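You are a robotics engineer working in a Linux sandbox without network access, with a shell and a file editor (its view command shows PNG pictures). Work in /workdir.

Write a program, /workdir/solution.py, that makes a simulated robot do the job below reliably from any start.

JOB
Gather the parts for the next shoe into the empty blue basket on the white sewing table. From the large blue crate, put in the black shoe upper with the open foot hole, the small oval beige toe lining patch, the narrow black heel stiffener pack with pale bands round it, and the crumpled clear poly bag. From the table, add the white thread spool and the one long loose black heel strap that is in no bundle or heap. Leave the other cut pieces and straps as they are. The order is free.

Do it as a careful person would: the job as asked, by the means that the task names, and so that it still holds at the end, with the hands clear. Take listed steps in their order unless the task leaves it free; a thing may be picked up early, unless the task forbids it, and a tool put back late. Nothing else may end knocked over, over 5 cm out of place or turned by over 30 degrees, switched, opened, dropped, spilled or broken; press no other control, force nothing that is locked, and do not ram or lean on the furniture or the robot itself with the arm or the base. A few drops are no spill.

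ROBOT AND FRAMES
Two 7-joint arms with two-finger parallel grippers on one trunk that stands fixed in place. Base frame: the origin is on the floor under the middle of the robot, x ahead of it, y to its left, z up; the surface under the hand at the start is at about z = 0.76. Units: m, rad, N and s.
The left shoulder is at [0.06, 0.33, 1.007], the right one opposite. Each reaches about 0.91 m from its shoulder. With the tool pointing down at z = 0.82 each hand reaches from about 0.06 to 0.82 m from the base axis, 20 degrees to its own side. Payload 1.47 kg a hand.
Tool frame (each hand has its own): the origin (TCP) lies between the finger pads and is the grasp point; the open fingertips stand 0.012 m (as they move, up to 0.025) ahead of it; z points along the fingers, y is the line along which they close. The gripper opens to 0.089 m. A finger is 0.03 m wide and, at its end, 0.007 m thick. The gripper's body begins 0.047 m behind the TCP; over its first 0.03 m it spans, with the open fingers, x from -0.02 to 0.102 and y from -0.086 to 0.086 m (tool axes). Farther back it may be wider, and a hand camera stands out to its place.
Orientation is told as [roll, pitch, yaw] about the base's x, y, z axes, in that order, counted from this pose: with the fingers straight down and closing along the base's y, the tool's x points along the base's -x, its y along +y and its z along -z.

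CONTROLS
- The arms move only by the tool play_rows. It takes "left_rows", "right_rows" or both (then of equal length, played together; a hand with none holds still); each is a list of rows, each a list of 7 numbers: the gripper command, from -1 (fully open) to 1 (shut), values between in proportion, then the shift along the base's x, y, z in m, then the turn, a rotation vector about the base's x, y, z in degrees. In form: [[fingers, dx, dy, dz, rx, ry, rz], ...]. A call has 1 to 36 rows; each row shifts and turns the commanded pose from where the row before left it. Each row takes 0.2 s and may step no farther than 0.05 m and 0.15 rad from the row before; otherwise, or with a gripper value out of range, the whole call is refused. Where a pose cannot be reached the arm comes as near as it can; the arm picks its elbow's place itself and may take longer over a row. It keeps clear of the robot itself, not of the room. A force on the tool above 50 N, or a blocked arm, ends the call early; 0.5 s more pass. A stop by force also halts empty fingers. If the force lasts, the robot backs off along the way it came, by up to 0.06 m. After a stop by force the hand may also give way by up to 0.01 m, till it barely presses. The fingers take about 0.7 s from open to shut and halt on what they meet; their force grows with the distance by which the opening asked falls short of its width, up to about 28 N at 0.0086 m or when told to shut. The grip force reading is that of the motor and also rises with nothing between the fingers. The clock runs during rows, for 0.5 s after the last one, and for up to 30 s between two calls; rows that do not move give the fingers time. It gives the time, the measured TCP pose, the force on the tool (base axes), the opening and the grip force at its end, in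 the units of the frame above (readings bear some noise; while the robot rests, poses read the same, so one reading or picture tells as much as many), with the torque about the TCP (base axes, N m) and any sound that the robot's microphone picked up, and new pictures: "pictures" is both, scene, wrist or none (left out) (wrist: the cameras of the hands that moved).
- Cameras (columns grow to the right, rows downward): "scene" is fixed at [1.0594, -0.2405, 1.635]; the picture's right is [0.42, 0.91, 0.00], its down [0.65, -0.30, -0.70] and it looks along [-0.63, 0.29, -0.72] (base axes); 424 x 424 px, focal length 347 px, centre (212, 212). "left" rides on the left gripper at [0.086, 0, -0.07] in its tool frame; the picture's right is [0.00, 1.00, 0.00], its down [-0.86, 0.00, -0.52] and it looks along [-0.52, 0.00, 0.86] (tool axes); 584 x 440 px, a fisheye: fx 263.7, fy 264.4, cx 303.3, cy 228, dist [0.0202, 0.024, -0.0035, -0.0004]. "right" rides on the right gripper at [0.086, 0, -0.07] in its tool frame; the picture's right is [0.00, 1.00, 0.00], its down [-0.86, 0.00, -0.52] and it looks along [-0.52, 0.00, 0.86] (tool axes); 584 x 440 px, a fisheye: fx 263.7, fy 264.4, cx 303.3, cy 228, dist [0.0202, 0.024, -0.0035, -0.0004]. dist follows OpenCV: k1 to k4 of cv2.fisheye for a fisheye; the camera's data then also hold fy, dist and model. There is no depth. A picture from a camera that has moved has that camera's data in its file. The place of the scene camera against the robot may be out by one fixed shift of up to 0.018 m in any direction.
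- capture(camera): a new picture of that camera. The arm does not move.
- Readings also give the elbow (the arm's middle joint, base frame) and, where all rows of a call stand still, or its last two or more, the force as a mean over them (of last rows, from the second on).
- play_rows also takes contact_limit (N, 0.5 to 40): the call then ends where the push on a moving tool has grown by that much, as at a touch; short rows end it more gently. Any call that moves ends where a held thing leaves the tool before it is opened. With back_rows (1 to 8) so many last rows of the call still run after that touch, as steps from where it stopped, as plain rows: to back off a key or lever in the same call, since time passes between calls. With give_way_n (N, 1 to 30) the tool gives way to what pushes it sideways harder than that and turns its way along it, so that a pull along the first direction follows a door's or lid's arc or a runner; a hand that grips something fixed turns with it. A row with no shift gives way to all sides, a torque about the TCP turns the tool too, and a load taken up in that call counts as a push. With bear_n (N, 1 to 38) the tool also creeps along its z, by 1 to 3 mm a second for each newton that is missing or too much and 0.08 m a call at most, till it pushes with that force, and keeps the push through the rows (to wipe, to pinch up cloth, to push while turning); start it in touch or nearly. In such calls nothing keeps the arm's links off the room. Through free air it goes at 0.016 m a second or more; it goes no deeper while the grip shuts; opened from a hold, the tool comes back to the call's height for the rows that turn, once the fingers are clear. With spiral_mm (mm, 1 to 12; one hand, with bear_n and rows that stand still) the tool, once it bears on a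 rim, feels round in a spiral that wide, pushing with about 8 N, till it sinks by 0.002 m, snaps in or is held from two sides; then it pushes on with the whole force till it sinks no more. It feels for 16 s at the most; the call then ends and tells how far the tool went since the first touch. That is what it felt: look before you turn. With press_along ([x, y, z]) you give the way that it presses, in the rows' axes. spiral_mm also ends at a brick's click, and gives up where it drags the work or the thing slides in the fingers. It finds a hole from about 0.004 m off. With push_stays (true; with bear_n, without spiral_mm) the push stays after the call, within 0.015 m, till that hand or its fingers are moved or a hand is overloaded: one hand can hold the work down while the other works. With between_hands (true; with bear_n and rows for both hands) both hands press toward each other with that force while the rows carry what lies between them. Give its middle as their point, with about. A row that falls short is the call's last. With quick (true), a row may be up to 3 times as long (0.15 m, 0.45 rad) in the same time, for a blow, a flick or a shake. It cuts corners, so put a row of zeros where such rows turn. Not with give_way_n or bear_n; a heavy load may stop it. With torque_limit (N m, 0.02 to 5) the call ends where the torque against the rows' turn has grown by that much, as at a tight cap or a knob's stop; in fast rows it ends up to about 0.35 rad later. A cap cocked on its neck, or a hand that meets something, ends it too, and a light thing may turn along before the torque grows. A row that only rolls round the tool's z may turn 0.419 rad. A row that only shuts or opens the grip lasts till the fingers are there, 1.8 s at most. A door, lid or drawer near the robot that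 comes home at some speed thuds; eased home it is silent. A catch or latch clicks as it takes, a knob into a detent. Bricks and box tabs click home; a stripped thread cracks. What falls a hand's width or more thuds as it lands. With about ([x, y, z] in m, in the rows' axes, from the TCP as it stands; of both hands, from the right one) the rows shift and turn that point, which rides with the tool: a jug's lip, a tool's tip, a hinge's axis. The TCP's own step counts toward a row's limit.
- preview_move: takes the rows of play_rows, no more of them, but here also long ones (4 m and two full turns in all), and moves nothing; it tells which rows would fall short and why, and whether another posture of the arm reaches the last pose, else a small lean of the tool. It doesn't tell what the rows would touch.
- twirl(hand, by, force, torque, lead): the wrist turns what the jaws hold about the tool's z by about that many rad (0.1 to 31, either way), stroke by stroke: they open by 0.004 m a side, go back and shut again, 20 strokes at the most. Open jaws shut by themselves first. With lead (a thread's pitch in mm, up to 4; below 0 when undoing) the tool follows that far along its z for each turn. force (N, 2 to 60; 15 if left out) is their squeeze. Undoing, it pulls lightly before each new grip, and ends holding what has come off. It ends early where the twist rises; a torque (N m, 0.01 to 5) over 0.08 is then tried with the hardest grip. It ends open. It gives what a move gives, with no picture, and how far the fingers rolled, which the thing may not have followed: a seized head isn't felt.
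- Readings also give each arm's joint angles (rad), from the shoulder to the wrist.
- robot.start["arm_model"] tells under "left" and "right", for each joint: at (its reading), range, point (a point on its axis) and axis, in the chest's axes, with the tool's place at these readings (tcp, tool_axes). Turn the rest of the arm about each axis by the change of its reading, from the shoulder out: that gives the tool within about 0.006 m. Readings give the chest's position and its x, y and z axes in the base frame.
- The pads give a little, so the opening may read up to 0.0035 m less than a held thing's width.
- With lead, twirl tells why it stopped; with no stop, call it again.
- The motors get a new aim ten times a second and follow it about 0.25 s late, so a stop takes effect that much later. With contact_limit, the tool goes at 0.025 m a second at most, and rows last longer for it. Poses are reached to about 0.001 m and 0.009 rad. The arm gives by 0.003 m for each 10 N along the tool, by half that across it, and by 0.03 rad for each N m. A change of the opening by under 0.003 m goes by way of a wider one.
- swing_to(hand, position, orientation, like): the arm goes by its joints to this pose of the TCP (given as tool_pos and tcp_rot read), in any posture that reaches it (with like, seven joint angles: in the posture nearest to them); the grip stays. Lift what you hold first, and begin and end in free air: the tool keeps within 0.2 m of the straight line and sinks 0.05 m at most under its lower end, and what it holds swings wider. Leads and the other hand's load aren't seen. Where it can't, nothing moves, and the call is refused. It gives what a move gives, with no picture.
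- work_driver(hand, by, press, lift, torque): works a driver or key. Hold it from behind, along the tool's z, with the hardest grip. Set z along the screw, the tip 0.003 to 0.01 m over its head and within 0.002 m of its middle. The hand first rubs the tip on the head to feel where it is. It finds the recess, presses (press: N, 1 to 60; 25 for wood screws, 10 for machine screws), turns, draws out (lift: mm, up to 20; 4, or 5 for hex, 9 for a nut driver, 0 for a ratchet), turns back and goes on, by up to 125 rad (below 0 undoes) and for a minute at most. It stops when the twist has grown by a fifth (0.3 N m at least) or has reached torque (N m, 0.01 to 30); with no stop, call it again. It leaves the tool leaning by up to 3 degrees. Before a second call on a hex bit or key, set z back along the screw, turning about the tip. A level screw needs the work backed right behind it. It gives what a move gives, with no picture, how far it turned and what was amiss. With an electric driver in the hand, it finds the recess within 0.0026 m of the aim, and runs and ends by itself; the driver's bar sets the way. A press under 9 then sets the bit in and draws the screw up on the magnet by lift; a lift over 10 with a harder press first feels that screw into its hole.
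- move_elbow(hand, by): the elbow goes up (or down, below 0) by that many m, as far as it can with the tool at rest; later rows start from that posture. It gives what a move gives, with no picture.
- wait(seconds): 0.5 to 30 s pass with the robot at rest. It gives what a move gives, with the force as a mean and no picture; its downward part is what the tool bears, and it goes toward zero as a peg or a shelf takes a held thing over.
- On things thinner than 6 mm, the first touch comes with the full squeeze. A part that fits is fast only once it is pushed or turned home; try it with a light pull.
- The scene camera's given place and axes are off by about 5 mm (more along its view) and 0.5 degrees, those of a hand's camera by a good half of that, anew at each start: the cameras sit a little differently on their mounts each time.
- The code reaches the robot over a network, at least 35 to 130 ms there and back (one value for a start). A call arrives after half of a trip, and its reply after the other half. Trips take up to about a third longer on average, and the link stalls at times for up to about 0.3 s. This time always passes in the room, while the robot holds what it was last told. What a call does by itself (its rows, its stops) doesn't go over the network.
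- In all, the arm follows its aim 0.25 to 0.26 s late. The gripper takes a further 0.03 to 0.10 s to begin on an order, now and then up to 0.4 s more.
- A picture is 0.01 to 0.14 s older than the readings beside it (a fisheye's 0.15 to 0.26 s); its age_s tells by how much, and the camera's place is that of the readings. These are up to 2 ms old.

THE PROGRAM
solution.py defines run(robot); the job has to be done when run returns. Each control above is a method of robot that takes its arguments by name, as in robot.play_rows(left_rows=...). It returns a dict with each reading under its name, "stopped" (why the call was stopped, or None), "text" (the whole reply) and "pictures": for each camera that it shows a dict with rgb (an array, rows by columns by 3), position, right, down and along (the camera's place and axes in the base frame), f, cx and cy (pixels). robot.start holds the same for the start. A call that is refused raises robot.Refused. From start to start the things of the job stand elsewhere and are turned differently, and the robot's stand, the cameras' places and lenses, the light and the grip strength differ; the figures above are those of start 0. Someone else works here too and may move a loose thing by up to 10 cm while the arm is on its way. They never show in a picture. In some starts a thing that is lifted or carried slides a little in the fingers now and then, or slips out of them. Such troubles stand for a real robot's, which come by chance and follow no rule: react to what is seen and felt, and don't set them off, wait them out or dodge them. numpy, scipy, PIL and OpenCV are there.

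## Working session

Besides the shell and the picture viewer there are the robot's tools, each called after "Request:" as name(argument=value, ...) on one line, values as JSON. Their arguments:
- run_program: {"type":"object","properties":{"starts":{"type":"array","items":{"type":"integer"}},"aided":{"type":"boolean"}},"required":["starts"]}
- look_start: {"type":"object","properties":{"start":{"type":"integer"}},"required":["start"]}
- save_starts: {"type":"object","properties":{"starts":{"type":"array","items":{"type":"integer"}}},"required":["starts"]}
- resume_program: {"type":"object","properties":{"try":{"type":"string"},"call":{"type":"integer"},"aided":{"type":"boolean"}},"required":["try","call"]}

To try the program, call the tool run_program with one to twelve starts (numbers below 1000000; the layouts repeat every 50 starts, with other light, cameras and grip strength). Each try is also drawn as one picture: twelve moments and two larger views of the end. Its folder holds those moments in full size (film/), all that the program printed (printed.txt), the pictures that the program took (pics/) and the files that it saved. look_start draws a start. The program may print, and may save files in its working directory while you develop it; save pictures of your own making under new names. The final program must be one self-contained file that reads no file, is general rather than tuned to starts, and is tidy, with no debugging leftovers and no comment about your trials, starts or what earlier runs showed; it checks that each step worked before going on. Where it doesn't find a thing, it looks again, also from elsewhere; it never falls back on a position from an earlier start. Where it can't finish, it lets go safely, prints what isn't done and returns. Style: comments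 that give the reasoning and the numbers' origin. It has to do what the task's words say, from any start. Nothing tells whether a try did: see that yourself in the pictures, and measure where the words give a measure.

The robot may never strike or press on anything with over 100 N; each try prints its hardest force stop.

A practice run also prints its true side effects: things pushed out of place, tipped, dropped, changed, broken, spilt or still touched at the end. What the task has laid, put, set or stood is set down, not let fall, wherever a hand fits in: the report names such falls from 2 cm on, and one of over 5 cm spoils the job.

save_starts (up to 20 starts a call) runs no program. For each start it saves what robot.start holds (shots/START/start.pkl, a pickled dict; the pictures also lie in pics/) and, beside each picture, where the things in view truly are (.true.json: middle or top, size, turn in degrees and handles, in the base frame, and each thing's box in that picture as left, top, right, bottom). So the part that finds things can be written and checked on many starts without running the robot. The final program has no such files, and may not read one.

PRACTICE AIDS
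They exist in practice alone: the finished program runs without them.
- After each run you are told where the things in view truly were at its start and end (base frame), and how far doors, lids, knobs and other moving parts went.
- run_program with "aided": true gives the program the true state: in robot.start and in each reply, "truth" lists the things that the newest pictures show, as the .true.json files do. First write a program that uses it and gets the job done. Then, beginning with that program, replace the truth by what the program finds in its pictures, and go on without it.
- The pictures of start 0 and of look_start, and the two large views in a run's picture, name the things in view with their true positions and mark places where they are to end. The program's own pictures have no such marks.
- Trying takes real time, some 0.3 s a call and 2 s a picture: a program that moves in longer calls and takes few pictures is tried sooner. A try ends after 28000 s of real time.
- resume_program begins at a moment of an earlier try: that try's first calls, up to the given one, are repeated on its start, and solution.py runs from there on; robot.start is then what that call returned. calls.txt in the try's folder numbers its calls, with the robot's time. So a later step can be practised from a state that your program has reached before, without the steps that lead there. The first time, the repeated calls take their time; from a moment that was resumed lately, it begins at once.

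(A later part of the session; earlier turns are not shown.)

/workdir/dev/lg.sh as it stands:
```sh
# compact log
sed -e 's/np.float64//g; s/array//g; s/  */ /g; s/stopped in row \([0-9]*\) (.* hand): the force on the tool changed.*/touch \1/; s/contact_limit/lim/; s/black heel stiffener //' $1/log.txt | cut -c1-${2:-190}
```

Request:
run_program(starts=[301,309,315,318,325,320])

```text
start 301: the program ran to its end; ended at 380 s after 186 calls; force stops 0; side effects: none; picture: runs/034_start301/film.png
truly, at the start (base frame, m): shoe upper middle [0.586, 0.403, 0.674]; blue basket middle [0.382, -0.308, 0.813], turned 88.0 degrees; toe lining patch middle [0.698, 0.194, 0.719]; black heel stiffener pack middle [0.729, 0.197, 0.689], turned -90.0 degrees; empty poly bag middle [0.83, 0.28, 0.676]; white thread spool middle [0.643, 0.0, 0.786], turned -160.0 degrees; long loose heel strap middle [0.666, -0.054, 0.761]
truly, at the end (base frame, m): shoe upper middle [0.424, -0.292, 0.777]; blue basket middle [0.382, -0.308, 0.813], turned 88.0 degrees; toe lining patch middle [0.426, -0.329, 0.768]; black heel stiffener pack middle [0.338, -0.261, 0.795], turned 176.0 degrees; empty poly bag middle [0.414, -0.277, 0.801]; white thread spool middle [0.344, -0.412, 0.79], turned -120.0 degrees; cut quarter piece middle [0.76, 0.44, 0.662]; cut quarter piece middle [0.765, 0.43, 0.66]; cut quarter piece middle [0.725, 0.45, 0.661]; red basket middle [1.038, 0.324, 0.829], turned -27.0 degrees; cut quarter piece middle [0.74, 0.49, 0.664]; cut quarter piece middle [0.76, 0.5, 0.661]; black insole board pack middle [0.676, 0.4, 0.617], turned -90.0 degrees; cut quarter piece middle [0.73, 0.52, 0.66]; sole-shaped cloth blank middle [1.025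, 0.339, 0.768]; cut quarter piece middle [0.75, 0.53, 0.662]
truly, parts that move: stitch length dial turns from -60 (shut) to 60 (open) degrees: 0 at the start, 0 to 0 on the way, 0 at the end; green sew key slides from 0 (shut) to 2 (open) mm: -0 at the start, -0 to -0 on the way, -0 at the end; presser lifter turns from 0 (shut) to 60 (open) degrees: -0 at the start, -0 to -0 on the way, -0 at the end; pre-tension knob turns from -60 (shut) to 60 (open) degrees: 0 at the start, 0 to 0 on the way, 0 at the end; counter reset key slides from 0 (shut) to 2 (open) mm: -0 at the start, -0 to -0 on the way, -0 at the end; thread tension knob turns from -60 (shut) to 60 (open) degrees: 0 at the start, 0 to 0 on the way, 0 at the end; speed dial turns from -60 (shut) to 60 (open) degrees: -60 at the start, -60 to -60 on the way, -60 at the end; eye guard turns from 0 (shut) to 80 (open) degrees: 0 at the start, 0 to 0 on the way, 0 at the end
All six parts are in the basket.
wall 1180

start 309: the program ran to its end; ended at 402 s after 183 calls; force stops 0; side effects: none; picture: runs/034_start309/film.png
truly, at the start (base frame, m): shoe upper middle [0.536, 0.403, 0.674]; blue basket middle [0.404, -0.321, 0.813], turned 177.0 degrees; toe lining patch middle [0.648, 0.194, 0.719]; black heel stiffener pack middle [0.679, 0.197, 0.689], turned -90.0 degrees; empty poly bag middle [0.78, 0.28, 0.676]; white thread spool middle [0.576, -0.098, 0.786], turned 176.0 degrees; long loose heel strap middle [0.616, -0.054, 0.761]
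truly, at the end (base frame, m): shoe upper middle [0.407, -0.365, 0.781]; blue basket middle [0.404, -0.321, 0.813], turned 177.0 degrees; toe lining patch middle [0.393, -0.389, 0.772]; black heel stiffener pack middle [0.371, -0.273, 0.794], turned -98.0 degrees; empty poly bag middle [0.35, -0.353, 0.804]; white thread spool middle [0.505, -0.29, 0.79], turned -64.0 degrees; stitch length dial middle [0.66, -0.62, 1.112], turned to 0.0 degrees (shut -60.0, open 60.0); cut quarter piece middle [0.71, 0.44, 0.662]; cut quarter piece middle [0.715, 0.43, 0.66]; cut quarter piece middle [0.675, 0.45, 0.661]; green sew key middle [0.639, -0.701, 1.032], slid to -0.0 (shut 0.0, open 0.002); red basket middle [0.989, 0.325, 0.83], turned -27.0 degrees; cut quarter piece middle [0.69, 0.49, 0.664]; counter reset key middle [0.639, -0.733, 1.032], slid to -0.0 (shut 0.0, open 0.002); pre-tension knob middle [0.654, -0.477, 1.115], turned to 0.0 degrees (shut -60.0, open 60.0); presser lifter middle [0.633, -0.508, 1.034], turned to -0.0 degrees (shut 0.0, open 60.0)
truly, parts that move: stitch length dial turns from -60 (shut) to 60 (open) degrees: 0 at the start, 0 to 0 on the way, 0 at the end; green sew key slides from 0 (shut) to 2 (open) mm: -0 at the start, -0 to -0 on the way, -0 at the end; counter reset key slides from 0 (shut) to 2 (open) mm: -0 at the start, -0 to -0 on the way, -0 at the end; pre-tension knob turns from -60 (shut) to 60 (open) degrees: 0 at the start, 0 to 0 on the way, 0 at the end; presser lifter turns from 0 (shut) to 60 (open) degrees: -0 at the start, -0 to -0 on the way, -0 at the end; yellow lamp key slides from 0 (shut) to 2 (open) mm: -0 at the start, -0 to -0 on the way, -0 at the end; thread tension knob turns from -60 (shut) to 60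 (open) degrees: 0 at the start, 0 to 0 on the way, 0 at the end; speed dial turns from -60 (shut) to 60 (open) degrees: -60 at the start, -60 to -60 on the way, -60 at the end
All six parts are in the basket.
wall 1252

start 315: the program ran to its end; ended at 407 s after 187 calls; force stops 0; side effects: none; picture: runs/034_start315/film.png
truly, at the start (base frame, m): shoe upper middle [0.536, 0.403, 0.674]; blue basket middle [0.382, -0.377, 0.813], turned 74.0 degrees; toe lining patch middle [0.648, 0.194, 0.719]; black heel stiffener pack middle [0.679, 0.197, 0.689], turned -90.0 degrees; empty poly bag middle [0.78, 0.28, 0.676]; white thread spool middle [0.579, -0.052, 0.789], turned 23.0 degrees; long loose heel strap middle [0.616, -0.054, 0.761]
truly, at the end (base frame, m): shoe upper middle [0.431, -0.365, 0.777]; blue basket middle [0.383, -0.376, 0.813], turned 74.0 degrees; toe lining patch middle [0.401, -0.367, 0.767]; black heel stiffener pack middle [0.356, -0.34, 0.795], turned 164.0 degrees; empty poly bag middle [0.438, -0.331, 0.81]; white thread spool middle [0.323, -0.467, 0.79], turned 23.0 degrees; long loose heel strap middle [0.421, -0.349, 0.768]; cut quarter piece middle [0.71, 0.44, 0.662]; cut quarter piece middle [0.675, 0.45, 0.661]; cut quarter piece middle [0.715, 0.43, 0.66]; stitch length dial middle [0.66, -0.62, 1.112], turned to 0.0 degrees (shut -60.0, open 60.0); green sew key middle [0.639, -0.701, 1.032], slid to -0.0 (shut 0.0, open 0.002); counter reset key middle [0.639, -0.733, 1.032], slid to -0.0 (shut 0.0, open 0.002); cut quarter piece middle [0.69, 0.49, 0.664]; yellow lamp key middle [0.639, -0.766, 1.032], slid to -0.0 (shut 0.0, open 0.002); red basket middle [0.988, 0.324, 0.829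], turned -27.0 degrees
truly, parts that move: stitch length dial turns from -60 (shut) to 60 (open) degrees: 0 at the start, 0 to 0 on the way, 0 at the end; green sew key slides from 0 (shut) to 2 (open) mm: -0 at the start, -0 to -0 on the way, -0 at the end; counter reset key slides from 0 (shut) to 2 (open) mm: -0 at the start, -0 to -0 on the way, -0 at the end; yellow lamp key slides from 0 (shut) to 2 (open) mm: -0 at the start, -0 to -0 on the way, -0 at the end; speed dial turns from -60 (shut) to 60 (open) degrees: -60 at the start, -60 to -60 on the way, -60 at the end; power switch slides from 0 (shut) to 16 (open) mm: 16 at the start, 16 to 16 on the way, 16 at the end; presser lifter turns from 0 (shut) to 60 (open) degrees: -0 at the start, -0 to -0 on the way, -0 at the end; pre-tension knob turns from -60 (shut) to 60 (open) degrees: 0 at the start, 0 to 0 on the way, 0 at the end
All six parts are in the basket.
wall 1279

start 318: the program ran to its end; ended at 434 s after 219 calls; force stops 0; side effects: none; picture: runs/034_start318/film.png
truly, at the start (base frame, m): shoe upper middle [0.536, 0.404, 0.674]; blue basket middle [0.363, -0.358, 0.813], turned 74.0 degrees; toe lining patch middle [0.648, 0.194, 0.719]; black heel stiffener pack middle [0.679, 0.197, 0.689], turned -90.0 degrees; empty poly bag middle [0.78, 0.28, 0.676]; white thread spool middle [0.58, 0.032, 0.786], turned -57.0 degrees; long loose heel strap middle [0.616, -0.054, 0.761]; eye guard middle [0.674, -0.412, 0.988], turned to 0.0 degrees (shut 0.0, open 80.0)
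truly, at the end (base frame, m): shoe upper middle [0.411, -0.341, 0.78]; blue basket middle [0.363, -0.358, 0.813], turned 74.0 degrees; toe lining patch middle [0.427, -0.366, 0.771]; black heel stiffener pack middle [0.263, -0.268, 0.897], turned 178.0 degrees; empty poly bag middle [0.402, -0.363, 0.813]; white thread spool middle [0.301, -0.451, 0.79], turned -39.0 degrees; cut quarter piece middle [0.71, 0.44, 0.662]; cut quarter piece middle [0.715, 0.43, 0.66]; cut quarter piece middle [0.675, 0.45, 0.661]; stitch length dial middle [0.66, -0.62, 1.112], turned to 0.0 degrees (shut -60.0, open 60.0); red basket middle [0.988, 0.324, 0.829], turned -27.0 degrees; green sew key middle [0.639, -0.701, 1.032], slid to -0.0 (shut 0.0, open 0.002); cut quarter piece middle [0.69, 0.49, 0.664]; counter reset key middle [0.639, -0.733, 1.032], slid to -0.0 (shut 0.0, open 0.002); yellow lamp key middle [0.639, -0.766, 1.032], slid to -0.0 (shut 0.0, open 0.002); cut quarter piece middle [0.71, 0.5, 0.661]
truly, parts that move: eye guard turns from 0 (shut) to 80 (open) degrees: 0 at the start, 0 to 0 on the way, 0 at the end; stitch length dial turns from -60 (shut) to 60 (open) degrees: 0 at the start, 0 to 0 on the way, 0 at the end; green sew key slides from 0 (shut) to 2 (open) mm: -0 at the start, -0 to -0 on the way, -0 at the end; counter reset key slides from 0 (shut) to 2 (open) mm: -0 at the start, -0 to -0 on the way, -0 at the end; yellow lamp key slides from 0 (shut) to 2 (open) mm: -0 at the start, -0 to -0 on the way, -0 at the end; speed dial turns from -60 (shut) to 60 (open) degrees: -60 at the start, -60 to -60 on the way, -60 at the end; presser lifter turns from 0 (shut) to 60 (open) degrees: -0 at the start, -0 to -0 on the way, -0 at the end; pre-tension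 knob turns from -60 (shut) to 60 (open) degrees: 0 at the start, 0 to 0 on the way, 0 at the end
black heel stiffener pack: a pose was out of reach
black heel stiffener pack: a pose was out of reach
black heel stiffener pack: a pose was out of reach
black heel stiffener pack: a pose was out of reach
black heel stiffener pack: a pose was out of reach
black heel stiffener pack: a pose was out of reach
black heel stiffener pack: a pose was out of reach
black heel stiffener pack: a pose was out of reach
black heel stiffener pack: a pose was out of reach
black heel stiffener pack: a pose was out of reach
black heel stiffener pack: a pose was out of reach
black heel stiffener pack: a pose was out of reach
black heel stiffener pack: a pose was out of reach
empty poly bag: a pose was out of reach
empty poly bag: a pose was out of reach
empty poly bag: a pose was out of reach
Not seen in the basket: black heel stiffener pack
wall 1281

start 325: the program ran to its end; ended at 463 s after 219 calls; force stops 0; side effects: none; picture: runs/034_start325/film.png
truly, at the start (base frame, m): shoe upper middle [0.536, 0.454, 0.674]; blue basket middle [0.37, -0.32, 0.813], turned 151.0 degrees; toe lining patch middle [0.648, 0.244, 0.719]; black heel stiffener pack middle [0.679, 0.247, 0.689], turned -90.0 degrees; empty poly bag middle [0.78, 0.33, 0.676]; white thread spool middle [0.575, 0.065, 0.786], turned -79.0 degrees; long loose heel strap middle [0.616, -0.004, 0.761]
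truly, at the end (base frame, m): shoe upper middle [0.413, -0.33, 0.811]; blue basket middle [0.368, -0.326, 0.813], turned 152.0 degrees; toe lining patch middle [0.345, -0.356, 0.768]; black heel stiffener pack middle [0.356, -0.276, 0.796], turned -116.0 degrees; empty poly bag middle [0.314, -0.347, 0.825]; white thread spool middle [0.269, -0.366, 0.79], turned -59.0 degrees; long loose heel strap middle [0.398, -0.303, 0.766]; cut quarter piece middle [0.71, 0.49, 0.662]; cut quarter piece middle [0.675, 0.5, 0.661]; cut quarter piece middle [0.715, 0.48, 0.66]; stitch length dial middle [0.66, -0.57, 1.112], turned to 0.0 degrees (shut -60.0, open 60.0); green sew key middle [0.639, -0.651, 1.032], slid to -0.0 (shut 0.0, open 0.002); counter reset key middle [0.639, -0.683, 1.032], slid to -0.0 (shut 0.0, open 0.002); cut quarter piece middle [0.69, 0.54, 0.664]; red basket middle [0.988, 0.374, 0.829], turned -27.0 degrees; yellow lamp key middle [0.639, -0.716, 1.032], slid to -0.0 (shut 0.0, open 0.002)
truly, parts that move: stitch length dial turns from -60 (shut) to 60 (open) degrees: 0 at the start, 0 to 0 on the way, 0 at the end; green sew key slides from 0 (shut) to 2 (open) mm: -0 at the start, -0 to -0 on the way, -0 at the end; counter reset key slides from 0 (shut) to 2 (open) mm: -0 at the start, -0 to -0 on the way, -0 at the end; yellow lamp key slides from 0 (shut) to 2 (open) mm: -0 at the start, -0 to -0 on the way, -0 at the end; speed dial turns from -60 (shut) to 60 (open) degrees: -60 at the start, -60 to -60 on the way, -60 at the end; power switch slides from 0 (shut) to 16 (open) mm: 16 at the start, 16 to 16 on the way, 16 at the end; presser lifter turns from 0 (shut) to 60 (open) degrees: -0 at the start, -0 to -0 on the way, -0 at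 the end; winder shaft turns from 0 (shut) to 360 (open) degrees: 0 at the start, 0 to 0 on the way, 0 at the end
shoe upper: its place in the basket is out of reach
black heel stiffener pack: it was not found
Not seen in the basket: black heel stiffener pack
wall 1452

start 320: the program ran to its end; ended at 355 s after 175 calls; force stops 0; side effects: none; picture: runs/034_start320/film.png
truly, at the start (base frame, m): shoe upper middle [0.536, 0.503, 0.674]; blue basket middle [0.347, -0.023, 0.813], turned 92.0 degrees; toe lining patch middle [0.648, 0.294, 0.719]; black heel stiffener pack middle [0.679, 0.297, 0.689], turned -90.0 degrees; empty poly bag middle [0.78, 0.38, 0.676]; white thread spool middle [0.563, 0.039, 0.789], turned -8.0 degrees; long loose heel strap middle [0.616, 0.046, 0.761]; eye guard middle [0.673, -0.313, 0.988], turned to 0.0 degrees (shut 0.0, open 80.0); thread tension knob middle [0.651, -0.378, 1.062], turned to 0.0 degrees (shut -60.0, open 60.0); pre-tension knob middle [0.654, -0.377, 1.115], turned to 0.0 degrees (shut -60.0, open 60.0); needle bar middle [0.722, -0.312, 1.016], slid to 0.0 (shut 0.0, open 0.032); pink-lined heel strap middle [0.732, -0.019, 0.778]; banded heel strap middle [0.72, -0.093, 0.773]; pink-lined heel strap middle [0.732, -0.001, 0.773]
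truly, at the end (base frame, m): shoe upper middle [0.393, -0.002, 0.778]; blue basket middle [0.347, -0.023, 0.813], turned 92.0 degrees; toe lining patch middle [0.405, -0.032, 0.769]; black heel stiffener pack middle [0.311, 0.015, 0.795], turned -180.0 degrees; empty poly bag middle [0.39, 0.038, 0.821]; white thread spool middle [0.317, -0.127, 0.79], turned 92.0 degrees; long loose heel strap middle [0.389, 0.041, 0.767]; pre-tension knob middle [0.654, -0.377, 1.115], turned to 0.0 degrees (shut -60.0, open 60.0); cut quarter piece middle [0.71, 0.54, 0.662]; cut quarter piece middle [0.715, 0.53, 0.66]; cut quarter piece middle [0.675, 0.55, 0.661]; thread tension knob middle [0.651, -0.378, 1.062], turned to 0.0 degrees (shut -60.0, open 60.0); red basket middle [0.989, 0.424, 0.829], turned -27.0 degrees; cut quarter piece middle [0.69, 0.59, 0.664]; presser lifter middle [0.633, -0.408, 1.034], turned to -0.0 degrees (shut 0.0, open 60.0); cut quarter piece middle [0.71, 0.6, 0.661]
truly, parts that move: eye guard turns from 0 (shut) to 80 (open) degrees: 0 at the start, 0 to 0 on the way, 0 at the end; thread tension knob turns from -60 (shut) to 60 (open) degrees: 0 at the start, 0 to 0 on the way, 0 at the end; pre-tension knob turns from -60 (shut) to 60 (open) degrees: 0 at the start, 0 to 0 on the way, 0 at the end; needle bar slides from 0 (shut) to 32 (open) mm: 0 at the start, 0 to 0 on the way, 0 at the end; presser lifter turns from 0 (shut) to 60 (open) degrees: -0 at the start, -0 to -0 on the way, -0 at the end; stitch length dial turns from -60 (shut) to 60 (open) degrees: 0 at the start, 0 to 0 on the way, 0 at the end; presser roller turns from 0 (shut) to 360 (open) degrees: 0 at the start, 0 to 0 on the way, 0 at the end
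All six parts are in the basket.
wall 1114
```

```bash
cd /workdir && ls && wc -l src/*.py && sh dev/lg.sh runs/034_start318 200 | head -150
```

```text
dev
mk.sh
mk0.sh
pics
runs
shots
solution.py
src
src_028
start0
viz
   79 src/a_head.py
  208 src/b_arm.py
  115 src/c_room.py
  157 src/d1_pictures.py
   47 src/d2_furniture.py
  196 src/d3_finders.py
   62 src/e_parts.py
  107 src/f_plan.py
  311 src/g_job.py
 1282 total
== survey survey
1 5.3 swin r 0 [ 0.3161 -0.6765 1.2234] [ -1. -24. 82.] F [0.4, -0.4, 0.8] gap 0.0891 0.0 q [-1. 0.3 -0.1 0.8 0.4 2.3 0.7] 
== take_stock check
2 9.2 swin l 0 [0.2001 0.0097 1.0796] [ -0. 0. 114.] F [0.0, -0.3, -0.2] gap 0.0888 0.1 q [ 1.1 -0.4 0. 2.1 0. 1.4 -0. ] 
3 11.1 swin l 0 [ 0.345 -0.3221 1.0333] [ 0. 21. 114.] F [-0.1, 0.3, -0.7] gap 0.0888 0.1 q [ 1.1 0.6 0. 1.2 -0. 1. 0. ] 
4 11.9 play l 1 {'pictures': 'wrist'} [ 0.3458 -0.3222 1.0331] [ 0. 21. 114.] F [-0.5, 0.0, -0.2] gap 0.0888 0.0 q [ 1.1 0.6 0. 1.2 -0. 1. 0. ] 
== note_side_error side
5 13.3 play r 1 {'pictures': 'wrist'} [ 0.3158 -0.6757 1.2227] [ -1. -24. 82.] F [0.0, -0.7, 0.3] gap 0.0891 0.1 q [-1. 0.3 -0.1 0.9 0.4 2.3 0.7] 
 SIDE [-0.0024 -0.004 ]
 BASKET [ 0.3645 -0.3579] 74.3 {'basket': 0.74} true None {'black': 0.0002, 'beige': 0.0, 'pale': 0.0}
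6 15.6 swin l 0 [0.2003 0.0095 1.0802] [ -0. 0. 114.] F [-0.4, -0.1, 0.7] gap 0.0888 0.1 q [ 1.1 -0.4 0. 2.1 0. 1.4 -0. ] 
7 17.7 swin l 0 [0.6484 0.3809 0.9997] [ 0. 10. 180.] F [-0.2, 0.3, 0.3] gap 0.0888 0.0 q [ 0. 0.3 -0.1 1.7 0.1 1. -0.1] 
8 18.5 play l 1 [0.6478 0.3805 0.9953] [ -0. 11. 180.] F [-0.3, 0.0, 0.8] gap 0.0888 0.0 q [ 0. 0.3 -0.1 1.7 0.1 1. -0.1] 
9 19.3 play l 1 {'pictures': 'wrist'} [0.6479 0.3805 0.9956] [ -0. 11. 180.] F [0.5, 0.2, 0.8] gap 0.0888 0.0 q [ 0. 0.3 -0.1 1.7 0.1 1. -0.1] 
 CRATE [0.4116 0.1194] 0.008309404256658728 {'crate': (0.3391193449497223)} None
== approach close white thread spool
== search search white thread spool
10 21.5 swin l 0 [0.3551 0.1429 1.0797] [ -0. 0. 148.] F [-0.2, -0.5, 0.1] gap 0.0888 0.0 q [ 0.6 -0.4 0. 2.1 0. 1.4 -0. ] 
11 23.5 swin l 0 [ 0.629 -0.0312 0.9996] [ -0. 10. -180.] F [-0.7, -0.9, -0.6] gap 0.0888 0.0 q [ 0.6 0.6 -0. 1.1 -0.1 1.2 0.6] 
12 24.3 play l 1 [ 0.6303 -0.0308 0.9962] [ 0. 11. -180.] F [0.7, 0.2, -0.2] gap 0.0888 0.1 q [ 0.6 0.6 -0. 1.2 -0.1 1.2 0.6] 
13 25.1 play l 1 {'pictures': 'wrist'} [ 0.6302 -0.0307 0.9958] [ -0. 11. -180.] F [-0.3, -0.4, 0.3] gap 0.0888 0.0 q [ 0.6 0.6 -0. 1.2 -0.1 1.2 0.6] 
 FIND white thread spool (([0.5814, 0.0329]), 0, 0.041, 0.041, 0.76, False) {'spool': 0.959} true None
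14 30.4 swin l 0 [0.3554 0.1426 1.0803] [ -0. 0. 148.] F [-0.1, 0.3, -0.4] gap 0.0888 0.2 q [ 0.6 -0.4 0. 2.1 0. 1.4 0. ] 
15 32.8 swin l 0 [0.3084 0.3397 1.2554] [ 0. -42. -85.] F [0.3, 1.4, -0.2] gap 0.0888 0.1 q [-0.1 -0.5 -0.3 1.8 0.6 2. 1.4] 
== note_side_error side
16 33.6 play l 1 {'pictures': 'wrist'} [0.3086 0.3396 1.2552] [ 0. -42. -85.] F [0.2, -0.5, 0.1] gap 0.0888 0.0 q [-0.1 -0.5 -0.3 1.8 0.6 2. 1.4] 
 SIDE [-0.0066 -0.0066]
17 36.7 swin r 0 [ 0.3469 -0.1297 1.08 ] [ 0. 0. -145.] F [-0.5, 0.0, 0.4] gap 0.0891 0.1 q [ 0.6 -0.4 0. 2.1 0. 1.4 -0. ] 
18 38.9 swin r 0 [0.582 0.033 0.9996] [ 1. -6. -120.] F [-0.4, 0.5, 0.7] gap 0.0891 0.1 q [ 0.6 0.8 0.1 0.9 -0.1 1.6 -0.4] 
19 40.1 play r 2 [0.582 0.0322 0.9239] [ 0. -8. -120.] F [-0.5, -0.1, -0.3] gap 0.0891 0.1 q [ 0.6 0.8 0.1 1. -0.1 1.5 -0.4] 
20 40.9 play r 1 {'pictures': 'wrist'} [0.5819 0.0322 0.924 ] [ 0. -8. -120.] F [0.1, -0.5, 0.3] gap 0.0891 0.1 q [ 0.6 0.8 0.1 1. -0.1 1.5 -0.4] 
 FIND white thread spool (([0.581 , 0.0315]), 0, 0.041, 0.041, 0.76, False) {'spool': 0.938} true None
21 44.4 play r 8 [0.5795 0.0323 0.844 ] [ 0. -8. -140.] F [-0.3, 0.5, 0.4] gap 0.0751 0.1 q [ 0.6 0.8 0. 1.2 -0. 1.3 -0.1] 
22 47.2 play r 11 {'lim': 4} [0.5821 0.0312 0.7913] [ 0. -8. -140.] F [-0.8, 0.0, 0.0] gap 0.0751 0.0 q [ 0.6 0.9 0. 1.2 -0. 1.2 -0.1] 
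23 48.5 play r 1 [0.5819 0.0314 0.7915] [ 0. -8. -140.] F [-0.7, 0.2, 0.0] gap 0.04 20.6 q [ 0.6 0.9 0. 1.2 -0. 1.2 -0.1] 
24 50.2 play r 5 [0.5811 0.0308 0.8508] [ 0. -8. -140.] F [1.0, 0.2, 0.3] gap 0.04 20.7 q [ 0.6 0.8 0. 1.2 -0. 1.3 -0.1] 
 INJECT [ 0.3909 -0.4318]
25 54.8 play r 18 [ 0.3301 -0.5261 0.9213] [ 0. -8. -120.] F [-0.4, 0.1, 0.6] gap 0.0398 20.8 q [-0. -0.5 -0.5 2.6 -0.4 1. -1.3] 
== basket_has_moved watch
26 55.6 play l 1 {'pictures': 'wrist'} [0.3087 0.3395 1.2552] [ 0. -42. -85.] F [0.2, 0.2, 0.9] gap 0.0888 0.1 q [-0.1 -0.5 -0.3 1.8 0.6 2. 1.4] 
 BASKET [ 0.3645 -0.3572] 73.3 {'watch': 0.57} true None {'black': 0.0002, 'beige': 0.0, 'pale': 0.0}
27 57.3 play r 3 [ 0.2983 -0.4493 0.9221] [ -0. -8. -120.] F [-0.2, 0.4, -0.6] gap 0.0398 21.0 q [ 0. -0.7 -0.3 2.7 -0.4 1.1 -1.1] 
== basket_has_moved watch
28 58.3 play l 1 {'pictures': 'wrist'} [0.3087 0.3395 1.2552] [ 0. -42. -85.] F [-0.6, -0.1, -0.2] gap 0.0888 0.0 q [-0.1 -0.5 -0.3 1.8 0.6 2. 1.4] 
 BASKET [ 0.3645 -0.3572] 73.3 {'watch': 0.54} true None {'black': 0.0002, 'beige': 0.0, 'pale': 0.0}
29 63.5 play r 21 {'lim': 4} [ 0.3001 -0.4489 0.8209] [ -0. -8. -120.] F [0.2, -0.7, 0.7] gap 0.0398 21.0 q [-0. -0.4 -0.4 2.9 -0.5 0.7 -1.1] 
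30 65.4 play r 12 {'lim': 2} [ 0.3017 -0.4502 0.8016] [ 0. -8. -120.] F [-1.3, 0.0, -0.2] gap 0.0398 20.4 q [-0. -0.4 -0.4 2.9 -0.5 0.6 -1.1] touch 6
== basket_has_moved watch
31 66.2 play l 1 {'pictures': 'wrist'} [0.3087 0.3395 1.2552] [ 0. -42. -85.] F [0.7, 0.3, -0.4] gap 0.0888 0.0 q [-0.1 -0.5 -0.3 1.8 0.6 2. 1.4] 
 BASKET [ 0.3645 -0.3572] 73.3 {'watch': 0.5} true None {'black': 0.0002, 'beige': 0.0, 'pale': 0.0}
32 68.1 play r 4 [ 0.3016 -0.4502 0.8016] [ 0. -8. -120.] F [0.4, 0.2, 0.3] gap 0.0542 0.0 q [-0. -0.4 -0.4 2.9 -0.5 0.6 -1.1] 
33 70.0 play r 6 [ 0.301 -0.4503 0.8765] [ 0. -8. -120.] F [0.4, 0.1, 0.3] gap 0.0542 0.0 q [-0. -0.6 -0.4 2.8 -0.4 1. -1.1] 
== take_stock check
34 71.4 play r 4 [ 0.302 -0.449 0.9993] [ 0. -8. -120.] F [-0.5, -0.3, -0.5] gap 0.0887 0.0 q [ 0. -0.7 -0.3 2.5 -0.3 1.4 -1.2] 
35 73.5 swin r 0 [ 0.3207 -0.3532 1.0337] [ 0. 22. 175.] F [-0.6, 0.2, -0.3] gap 0.0887 0.0 q [-0.1 -1.1 0. 2.8 0. 1.1 0. ] 
36 74.3 play r 1 {'pictures': 'wrist'} [ 0.3208 -0.3533 1.0335] [ 0. 22. 175.] F [-0.2, 0.1, 0.0] gap 0.0887 0.1 q [-0.1 -1.1 0. 2.8 0. 1.1 -0. ] 
== note_side_error side
37 75.7 play l 1 {'pictures': 'wrist'} [0.3087 0.3395 1.2552] [ 0. -42. -85.] F [0.2, -0.4, 0.8] gap 0.0888 0.1 q [-0.1 -0.5 -0.3 1.8 0.6 2. 1.4] 
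 SIDE [-0.0052 -0.0081]
 BASKET [ 0.3636 -0.3571] 73.9 {'basket': 0.7} true None {'black': 0.0, 'beige': 0.0, 'pale': 0.0032}
== approach close long loose heel strap
== search search long loose heel strap
38 77.7 swin r 0 [ 0.3701 -0.1661 1.0801] [ -0. -0. -152.] F [0.5, 0.6, 0.2] gap 0.0887 0.0 q [ 0.5 -0.4 0. 2.1 0. 1.4 -0. ] 
39 79.6 swin r 0 [ 0.6298 -0.0311 0.9994] [ -0. 10. 180.] F [0.2, -0.5, -0.4] gap 0.0887 0.0 q [ 1. 0.5 -0.7 1.4 0.3 1.2 0.3] 
40 80.5 play r 1 [ 0.6297 -0.0307 0.9956] [ -0. 10. 180.] F [-0.2, 0.9, 0.2] gap 0.0887 0.1 q [ 1. 0.5 -0.7 1.4 0.3 1.2 0.3] 
41 81.2 play r 1 {'pictures': 'wrist'} [ 0.6297 -0.0308 0.9959] [ -0. 10. 180.] F [-0.5, 0.4, 0.0] gap 0.0887 0.1 q [ 1. 0.5 -0.7 1.4 0.3 1.2 0.3] 
 FIND long loose heel strap (([ 0.618 , -0.0523]), -173, 0.161, 0.02, 0.76, False) {'strap': 1.0} true None
42 83.9 swin r 0 [ 0.3696 -0.1672 1.0804] [ 0. 0. -152.] F [0.5, -0.3, -0.9] gap 0.0887 0.0 q [ 0.5 -0.4 0. 2.1 0. 1.4 -0. ] 
43 87.2 swin r 0 [ 0.3165 -0.6705 1.2227] [ -0. -25. 82.] F [-0.2, 0.1, -0.7] gap 0.0887 0.0 q [-1. 0.3 -0.1 0.8 0.4 2.3 0.8] 
== note_side_error side
44 88.7 play r 1 {'pictures': 'wrist'} [ 0.3159 -0.6713 1.2228] [ -0. -25. 82.] F [0.7, -0.4, -1.1] gap 0.0887 0.0 q [-1. 0.3 -0.1 0.8 0.4 2.3 0.8] 
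 SIDE [-0.0014 -0.0055]
45 91.4 swin l 0 [0.3468 0.1296 1.0798] [ -0. 0. 145.] F [0.4, -0.2, -0.1] gap 0.0888 0.0 q [ 0.6 -0.4 0. 2.1 0. 1.4 -0. ] 
46 93.6 swin l 0 [ 0.6075 -0.0539 1.0009] [-1. 1. 97.] F [1.6, -0.1, 0.6] gap 0.0888 0.1 q [ 0.6 0.7 0.1 0.9 -0.1 1.5 -0.8] 
47 95.2 play l 4 [ 0.6072 -0.0544 0.8729] [ 0. 0. 97.] F [-0.2, 0.4, -0.6] gap 0.0888 0.1 q [ 0.6 0.8 0. 1.2 -0. 1.2 -0.8] 
48 96.0 play l 1 {'pictures': 'wrist'} [ 0.6077 -0.0544 0.8738] [ 0. 0. 97.] F [-0.5, -0.6, 0.2] gap 0.0888 0.0 q [ 0.6 0.8 0. 1.2 -0. 1.2 -0.8] 
 FIND long loose heel strap (([ 0.6163, -0.0538]), -173, 0.161, 0.02, 0.76, False) {'strap': 1.0} true None
49 98.3 play l 4 [ 0.6062 -0.0555 0.8004] [ 0. 0. 97.] F [-0.1, -0.4, -0.4] gap 0.0603 0.1 q [ 0.6 0.9 0. 1.2 -0. 1. -0.8] 
50 100.0 play l 7 {'lim': 3} [ 0.6059 -0.0551 0.7835] [ 0. 0. 97.] F [0.8, 0.1, 1.9] gap 0.0603 0.1 q [ 0.6 0.9 0. 1.2 -0. 1. -0.8] touch 5
51 103.0 play l 6 {'bear_n': 4} [ 0.606 -0.0562 0.7874] [-0. 0. 97.] F [-0.3, 0.5, 4.9] gap 0.0096 19.9 q [ 0.6 0.9 0. 1.2 -0. 1. -0.8] 
52 104.8 play l 5 [ 0.6045 -0.0548 0.8438] [ 0. -0. 97.] F [0.2, 0.4, 0.0] gap 0.0096 19.9 q [ 0.6 0.8 0. 1.2 -0. 1.1 -0.8] 
 INJECT [ 0.3562 -0.3247]
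53 110.6 play l 25 [ 0.3974 -0.327 1.0075] [-12. -13. -18.] F [0.3, -0.5, 1.4] gap 0.0037 7.2 q [ 0.9 0.8 0.4 0.9 -0.4 1.2 -2.2] 
== basket_has_moved watch
54 111.4 play r 1 {'pictures': 'wrist'} [ 0.3161 -0.671 1.2229] [ -0. -25. 82.] F [0.1, -0.7, 0.2] gap 0.0887 0.1 q [-1. 0.3 -0.1 0.8 0.4 2.3 0.8] 
 BASKET [ 0.3637 -0.3572] 73.5 {'watch': 0.7} true None {'black': 0.0, 'beige': 0.0, 'pale': 0.0032}
55 113.0 play l 2 [ 0.4049 -0.3574 1.0086] [-18. -16. -14.] F [0.1, 0.4, -0.8] gap 0.0037 6.7 q [ 0.9 0.9 0.4 0.9 -0.4 1.1 -2.2] 
== basket_has_moved watch
56 113.8 play r 1 {'pictures': 'wrist'} [ 0.3161 -0.671 1.2229] [ -0. -25. 82.] F [-0.6, -0.7, -0.3] gap 0.0887 0.0 q [-1. 0.3 -0.1 0.8 0.4 2.3 0.8] 
 BASKET [ 0.3637 -0.3572] 73.5 {'watch': 0.68} true None {'black': 0.0, 'beige': 0.0, 'pale': 0.0032}
57 121.9 play l 36 {'lim': 4} [ 0.4058 -0.35 0.8302] [-11. -10. -16.] F [0.3, -0.6, -0.1] gap 0.0037 7.1 q [ 0.9 1.1 0.4 0.9 -0.4 1. -2.2] 
58 123.3 play l 4 {'lim': 4} [ 0.4075 -0.3469 0.813 ] [-10. -10. -16.] F [0.0, 0.3, 0.6] gap 0.0037 7.2 q [ 0.9 1.1 0.4 0.9 -0.4 1. -2.2] 
59 125.4 play l 11 {'lim': 4} [ 0.4071 -0.3475 0.7933] [-10. -10. -16.] F [1.0, -0.9, 3.2] gap 0.0037 7.3 q [ 0.9 1.1 0.4 0.9 -0.4 0.9 -2.2] touch 7
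== basket_has_moved watch
60 126.2 play r 1 {'pictures': 'wrist'} [ 0.3161 -0.6709 1.223 ] [ -0. -25. 82.] F [-0.5, -0.2, 0.4] gap 0.0887 0.1 q [-1. 0.3 -0.1 0.8 0.4 2.3 0.8] 
 BASKET [ 0.3637 -0.3572] 73.5 {'watch': 0.64} true None {'black': 0.0, 'beige': 0.0, 'pale': 0.0032}
61 127.3 play l 1 [ 0.407 -0.3471 0.7953] [-10. -10. -16.] F [0.0, 0.3, -0.1] gap 0.0037 7.4 q [ 0.9 1.1 0.4 0.9 -0.4 0.9 -2.2] 
62 129.1 play l 4 [ 0.407 -0.3472 0.7955] [-10. -10. -16.] F [0.1, 0.6, 0.0] gap 0.06 0.0 q [ 0.9 1.1 0.4 0.9 -0.4 0.9 -2.2] 
63 130.9 play l 6 [ 0.4068 -0.3467 0.8703] [-10. -10. -16.] F [-1.4, -0.3, -0.6] gap 0.06 0.1 q [ 0.9 1.1 0.4 0.8 -0.4 1.1 -2.2] 
== take_stock check
64 132.5 play l 4 [ 0.4058 -0.3473 1. ] [-16. -15. -14.] F [0.0, -0.2, 0.6] gap 0.0888 0.0 q [ 0.9 0.8 0.4 0.9 -0.4 1.1 -2.2] 
65 135.8 swin l 0 [ 0.3462 -0.3166 1.0336] [ 0. 22. 114.] F [0.0, 0.3, -0.2] gap 0.0888 0.1 q [ 1.1 0.5 0.1 1.3 -0. 1. 0. ] 
66 136.7 play l 1 {'pictures': 'wrist'} [ 0.346 -0.3166 1.0329] [ 0. 22. 114.] F [0.3, 0.1, -0.5] gap 0.0888 0.0 q [ 1.1 0.5 0.1 1.3 -0. 1. 0. ] 
== note_side_error side
67 137.9 play r 1 {'pictures': 'wrist'} [ 0.3161 -0.671 1.2229] [ -0. -25. 82.] F [0.0, -0.5, 0.0] gap 0.0887 0.1 q [-1. 0.3 -0.1 0.8 0.4 2.3 0.8] 
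 SIDE [-0.0015 -0.0031]
 BASKET [ 0.3639 -0.3591] 74.3 {'basket': 0.69} true None {'black': 0.0014, 'beige': 0.0, 'pale': 0.0018}
== approach close toe lining patch
== search search toe lining patch
68 140.1 swin l 0 [0.201 0.0101 1.0796] [ -0. 0. 114.] F [0.3, -0.3, -1.0] gap 0.0888 0.1 q [ 1.1 -0.4 0. 2.1 0. 1.4 -0. ] 
69 143.1 swin l 0 [0.6498 0.3086 1.0007] [ 0. 10. -180.] F [0.3, 0.1, -0.7] gap 0.0888 0.1 q [-0.1 0.2 0.1 1.7 -0.1 1. 0.1] 
70 144.6 play l 1 [0.65 0.3096 0.9957] [ 0. 10. -180.] F [-0.4, 0.0, 0.4] gap 0.0888 0.1 q [-0.1 0.3 0.1 1.7 -0.1 1. 0.1] 
71 145.5 play l 1 {'pictures': 'wrist'} [0.65 0.3095 0.9956] [ 0. 10. -180.] F [-0.3, -0.1, -0.5] gap 0.0888 0.1 q [-0.1 0.3 0.1 1.7 -0.1 1. 0.1] 
 FIND toe lining patch (([0.6486, 0.1945]), 180, (0.12), (0.068), 0.7190000000000001, True) {'pack': [0.551], 'patch': [[0.719, 0.12, 0.068, 0.864]]} true None
72 149.2 swin l 0 [0.6795 0.1946 1.0005] [ -1. 0. -90.] F [-0.1, 0.3, 0.2] gap 0.0888 0.0 q [ 0.2 0.6 -0. 1.1 0. 1.5 1.8] 
73 150.8 play l 5 [0.6803 0.1938 0.8342] [ -1. 0. -90.] F [0.1, -0.1, 1.1] gap 0.0888 0.0 q [ 0.3 0.7 -0.1 1.4 0. 1.1 1.8] 
74 151.6 play l 1 {'pictures': 'wrist'} [0.6801 0.194 0.8337] [ -1. 0. -90.] F [1.0, 0.2, -1.3] gap 0.0888 0.1 q [ 0.3 0.7 -0.1 1.4 0. 1.1 1.8] 
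 FIND toe lining patch (([0.6476, 0.1945]), 180, (0.12), (0.07), 0.7190000000000001, True) {'pack': [0.589], 'patch': [[0.719, 0.12, 0.07, 0.842]]} true None
75 154.0 play l 5 [0.6788 0.1941 0.7558] [ -1. 0. -90.] F [0.1, 0.7, -0.5] gap 0.07 0.1 q [ 0.3 0.8 -0.1 1.4 0.1 0.9 1.8] 
76 155.8 play l 7 {'lim': 3} [0.6798 0.1941 0.7385] [ -1. 0. -90.] F [-0.4, 0.1, 0.8] gap 0.07 0.1 q [ 0.3 0.9 -0.1 1.4 0.1 0.9 1.7] touch 6
77 159.1 play l 6 {'bear_n': 7} [0.6799 0.1927 0.7452] [ -1. -0. -90.] F [-1.2, -0.4, 8.4] gap 0.0144 20.7 q [ 0.3 0.8 -0. 1.4 0.1 0.9 1.7] 
78 160.8 play l 5 [0.6787 0.1934 0.8 ] [ -1. -0. -90.] F [0.1, 0.5, 0.2] gap 0.0144 20.7 q [ 0.3 0.8 -0.1 1.4 0.1 1. 1.7] 
 INJECT [ 0.3365 -0.3413]
79 169.0 play l 36 [ 0.4917 -0.1423 1.0129] [-7. 10. 76.] F [0.1, -0.9, 0.8] gap 0.0133 19.0 q [ 0.4 0.5 0.6 1.4 -0.2 1.1 -0.9] 
80 173.1 play l 17 [ 0.3879 -0.332 1.0123] [-12. -15. -27.] F [-0.7, -1.2, -0.8] gap 0.0028 7.0 q [ 0.7 0.9 0.8 0.9 -0.6 1.2 -2.3] 
== basket_has_moved watch
81 173.9 play r 1 {'pictures': 'wrist'} [ 0.3161 -0.671 1.2229] [ -0. -25. 82.] F [-0.4, 0.1, -0.1] gap 0.0887 0.0 q [-1. 0.3 -0.1 0.8 0.4 2.3 0.8] 
 BASKET [ 0.364 -0.3596] 73.4 {'watch': 0.65} true None {'black': 0.0014, 'beige': 0.0, 'pale': 0.0018}
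82 175.8 play l 3 [ 0.4127 -0.3397 1.0123] [-17. -15. -14.] F [-0.2, -1.1, 0.6] gap 0.0028 7.0 q [ 0.7 0.9 0.7 0.9 -0.6 1.1 -2.1] 
== basket_has_moved watch
83 176.6 play r 1 {'pictures': 'wrist'} [ 0.3161 -0.671 1.2229] [ -0. -25. 82.] F [-0.5, 1.0, -0.6] gap 0.0887 0.1 q [-1. 0.3 -0.1 0.8 0.4 2.3 0.8] 
 BASKET [ 0.364 -0.3596] 73.4 {'watch': 0.65} true None {'black': 0.0014, 'beige': 0.0, 'pale': 0.0018}
84 185.0 play l 36 {'lim': 4} [ 0.4124 -0.3407 0.8375] [-10. -9. -16.] F [0.2, 0.0, -0.4] gap 0.0028 7.2 q [ 0.8 1.1 0.6 0.9 -0.6 1. -2.1] 
85 186.8 play l 6 {'lim': 4} [ 0.4113 -0.34 0.8102] [-10. -9. -16.] F [-0.3, 0.2, -0.7] gap 0.0028 6.6 q [ 0.8 1.2 0.6 0.9 -0.6 1. -2.1] 
86 188.7 play l 11 {'lim': 4} [ 0.4121 -0.3405 0.7945] [-10. -8. -16.] F [0.3, -0.4, 0.9] gap 0.0028 7.1 q [ 0.8 1.2 0.7 0.9 -0.7 1. -2.1] touch 6
== basket_has_moved watch
87 189.6 play r 1 {'pictures': 'wrist'} [ 0.3161 -0.671 1.2229] [ -0. -25. 82.] F [0.2, -0.1, 0.5] gap 0.0887 0.1 q [-1. 0.3 -0.1 0.8 0.4 2.3 0.8] 
 BASKET [ 0.364 -0.3596] 73.4 {'watch': 0.64} true None {'black': 0.0014, 'beige': 0.0, 'pale': 0.0018}
88 190.7 play l 1 [ 0.4118 -0.3396 0.7969] [ -9. -8. -16.] F [0.0, 0.3, 0.1] gap 0.0028 6.7 q [ 0.8 1.2 0.7 0.9 -0.7 1. -2.1] 
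89 192.6 play l 4 [ 0.412 -0.3397 0.797 ] [-10. -8. -16.] F [-1.0, 0.2, -0.1] gap 0.0597 0.1 q [ 0.8 1.2 0.7 0.9 -0.7 1. -2.1] 
90 194.4 play l 6 [ 0.4114 -0.3405 0.8706] [-11. -10. -16.] F [-0.1, -0.4, -1.0] gap 0.0597 0.0 q [ 0.8 1.1 0.7 0.9 -0.7 1.1 -2.1] 
== take_stock check
91 195.8 play l 4 [ 0.415 -0.3416 0.9969] [-15. -14. -15.] F [0.5, 0.7, 0.7] gap 0.0888 0.0 q [ 0.8 0.9 0.7 0.8 -0.6 1.2 -2.1] 
92 199.0 swin l 0 [ 0.3463 -0.3184 1.0336] [ -0. 22. 114.] F [0.7, 0.1, 0.2] gap 0.0888 0.1 q [ 1.1 0.5 0.1 1.2 -0. 1. 0. ] 
93 199.8 play l 1 {'pictures': 'wrist'} [ 0.3461 -0.3186 1.0337] [ -0. 22. 114.] F [-0.1, -0.1, 0.7] gap 0.0888 0.0 q [ 1.1 0.5 0.1 1.2 -0. 1. 0. ] 
== note_side_error side
94 201.1 play r 1 {'pictures': 'wrist'} [ 0.3161 -0.671 1.2229] [ -0. -25. 82.] F [0.3, -0.6, 0.7] gap 0.0887 0.1 q [-1. 0.3 -0.1 0.8 0.4 2.3 0.8] 
 SIDE [-0.0015 -0.0032]
 BASKET [ 0.3639 -0.3592] 74.3 {'basket': 0.69} true None {'black': 0.0009, 'beige': 0.0042, 'pale': 0.0018}
== approach close shoe upper
```

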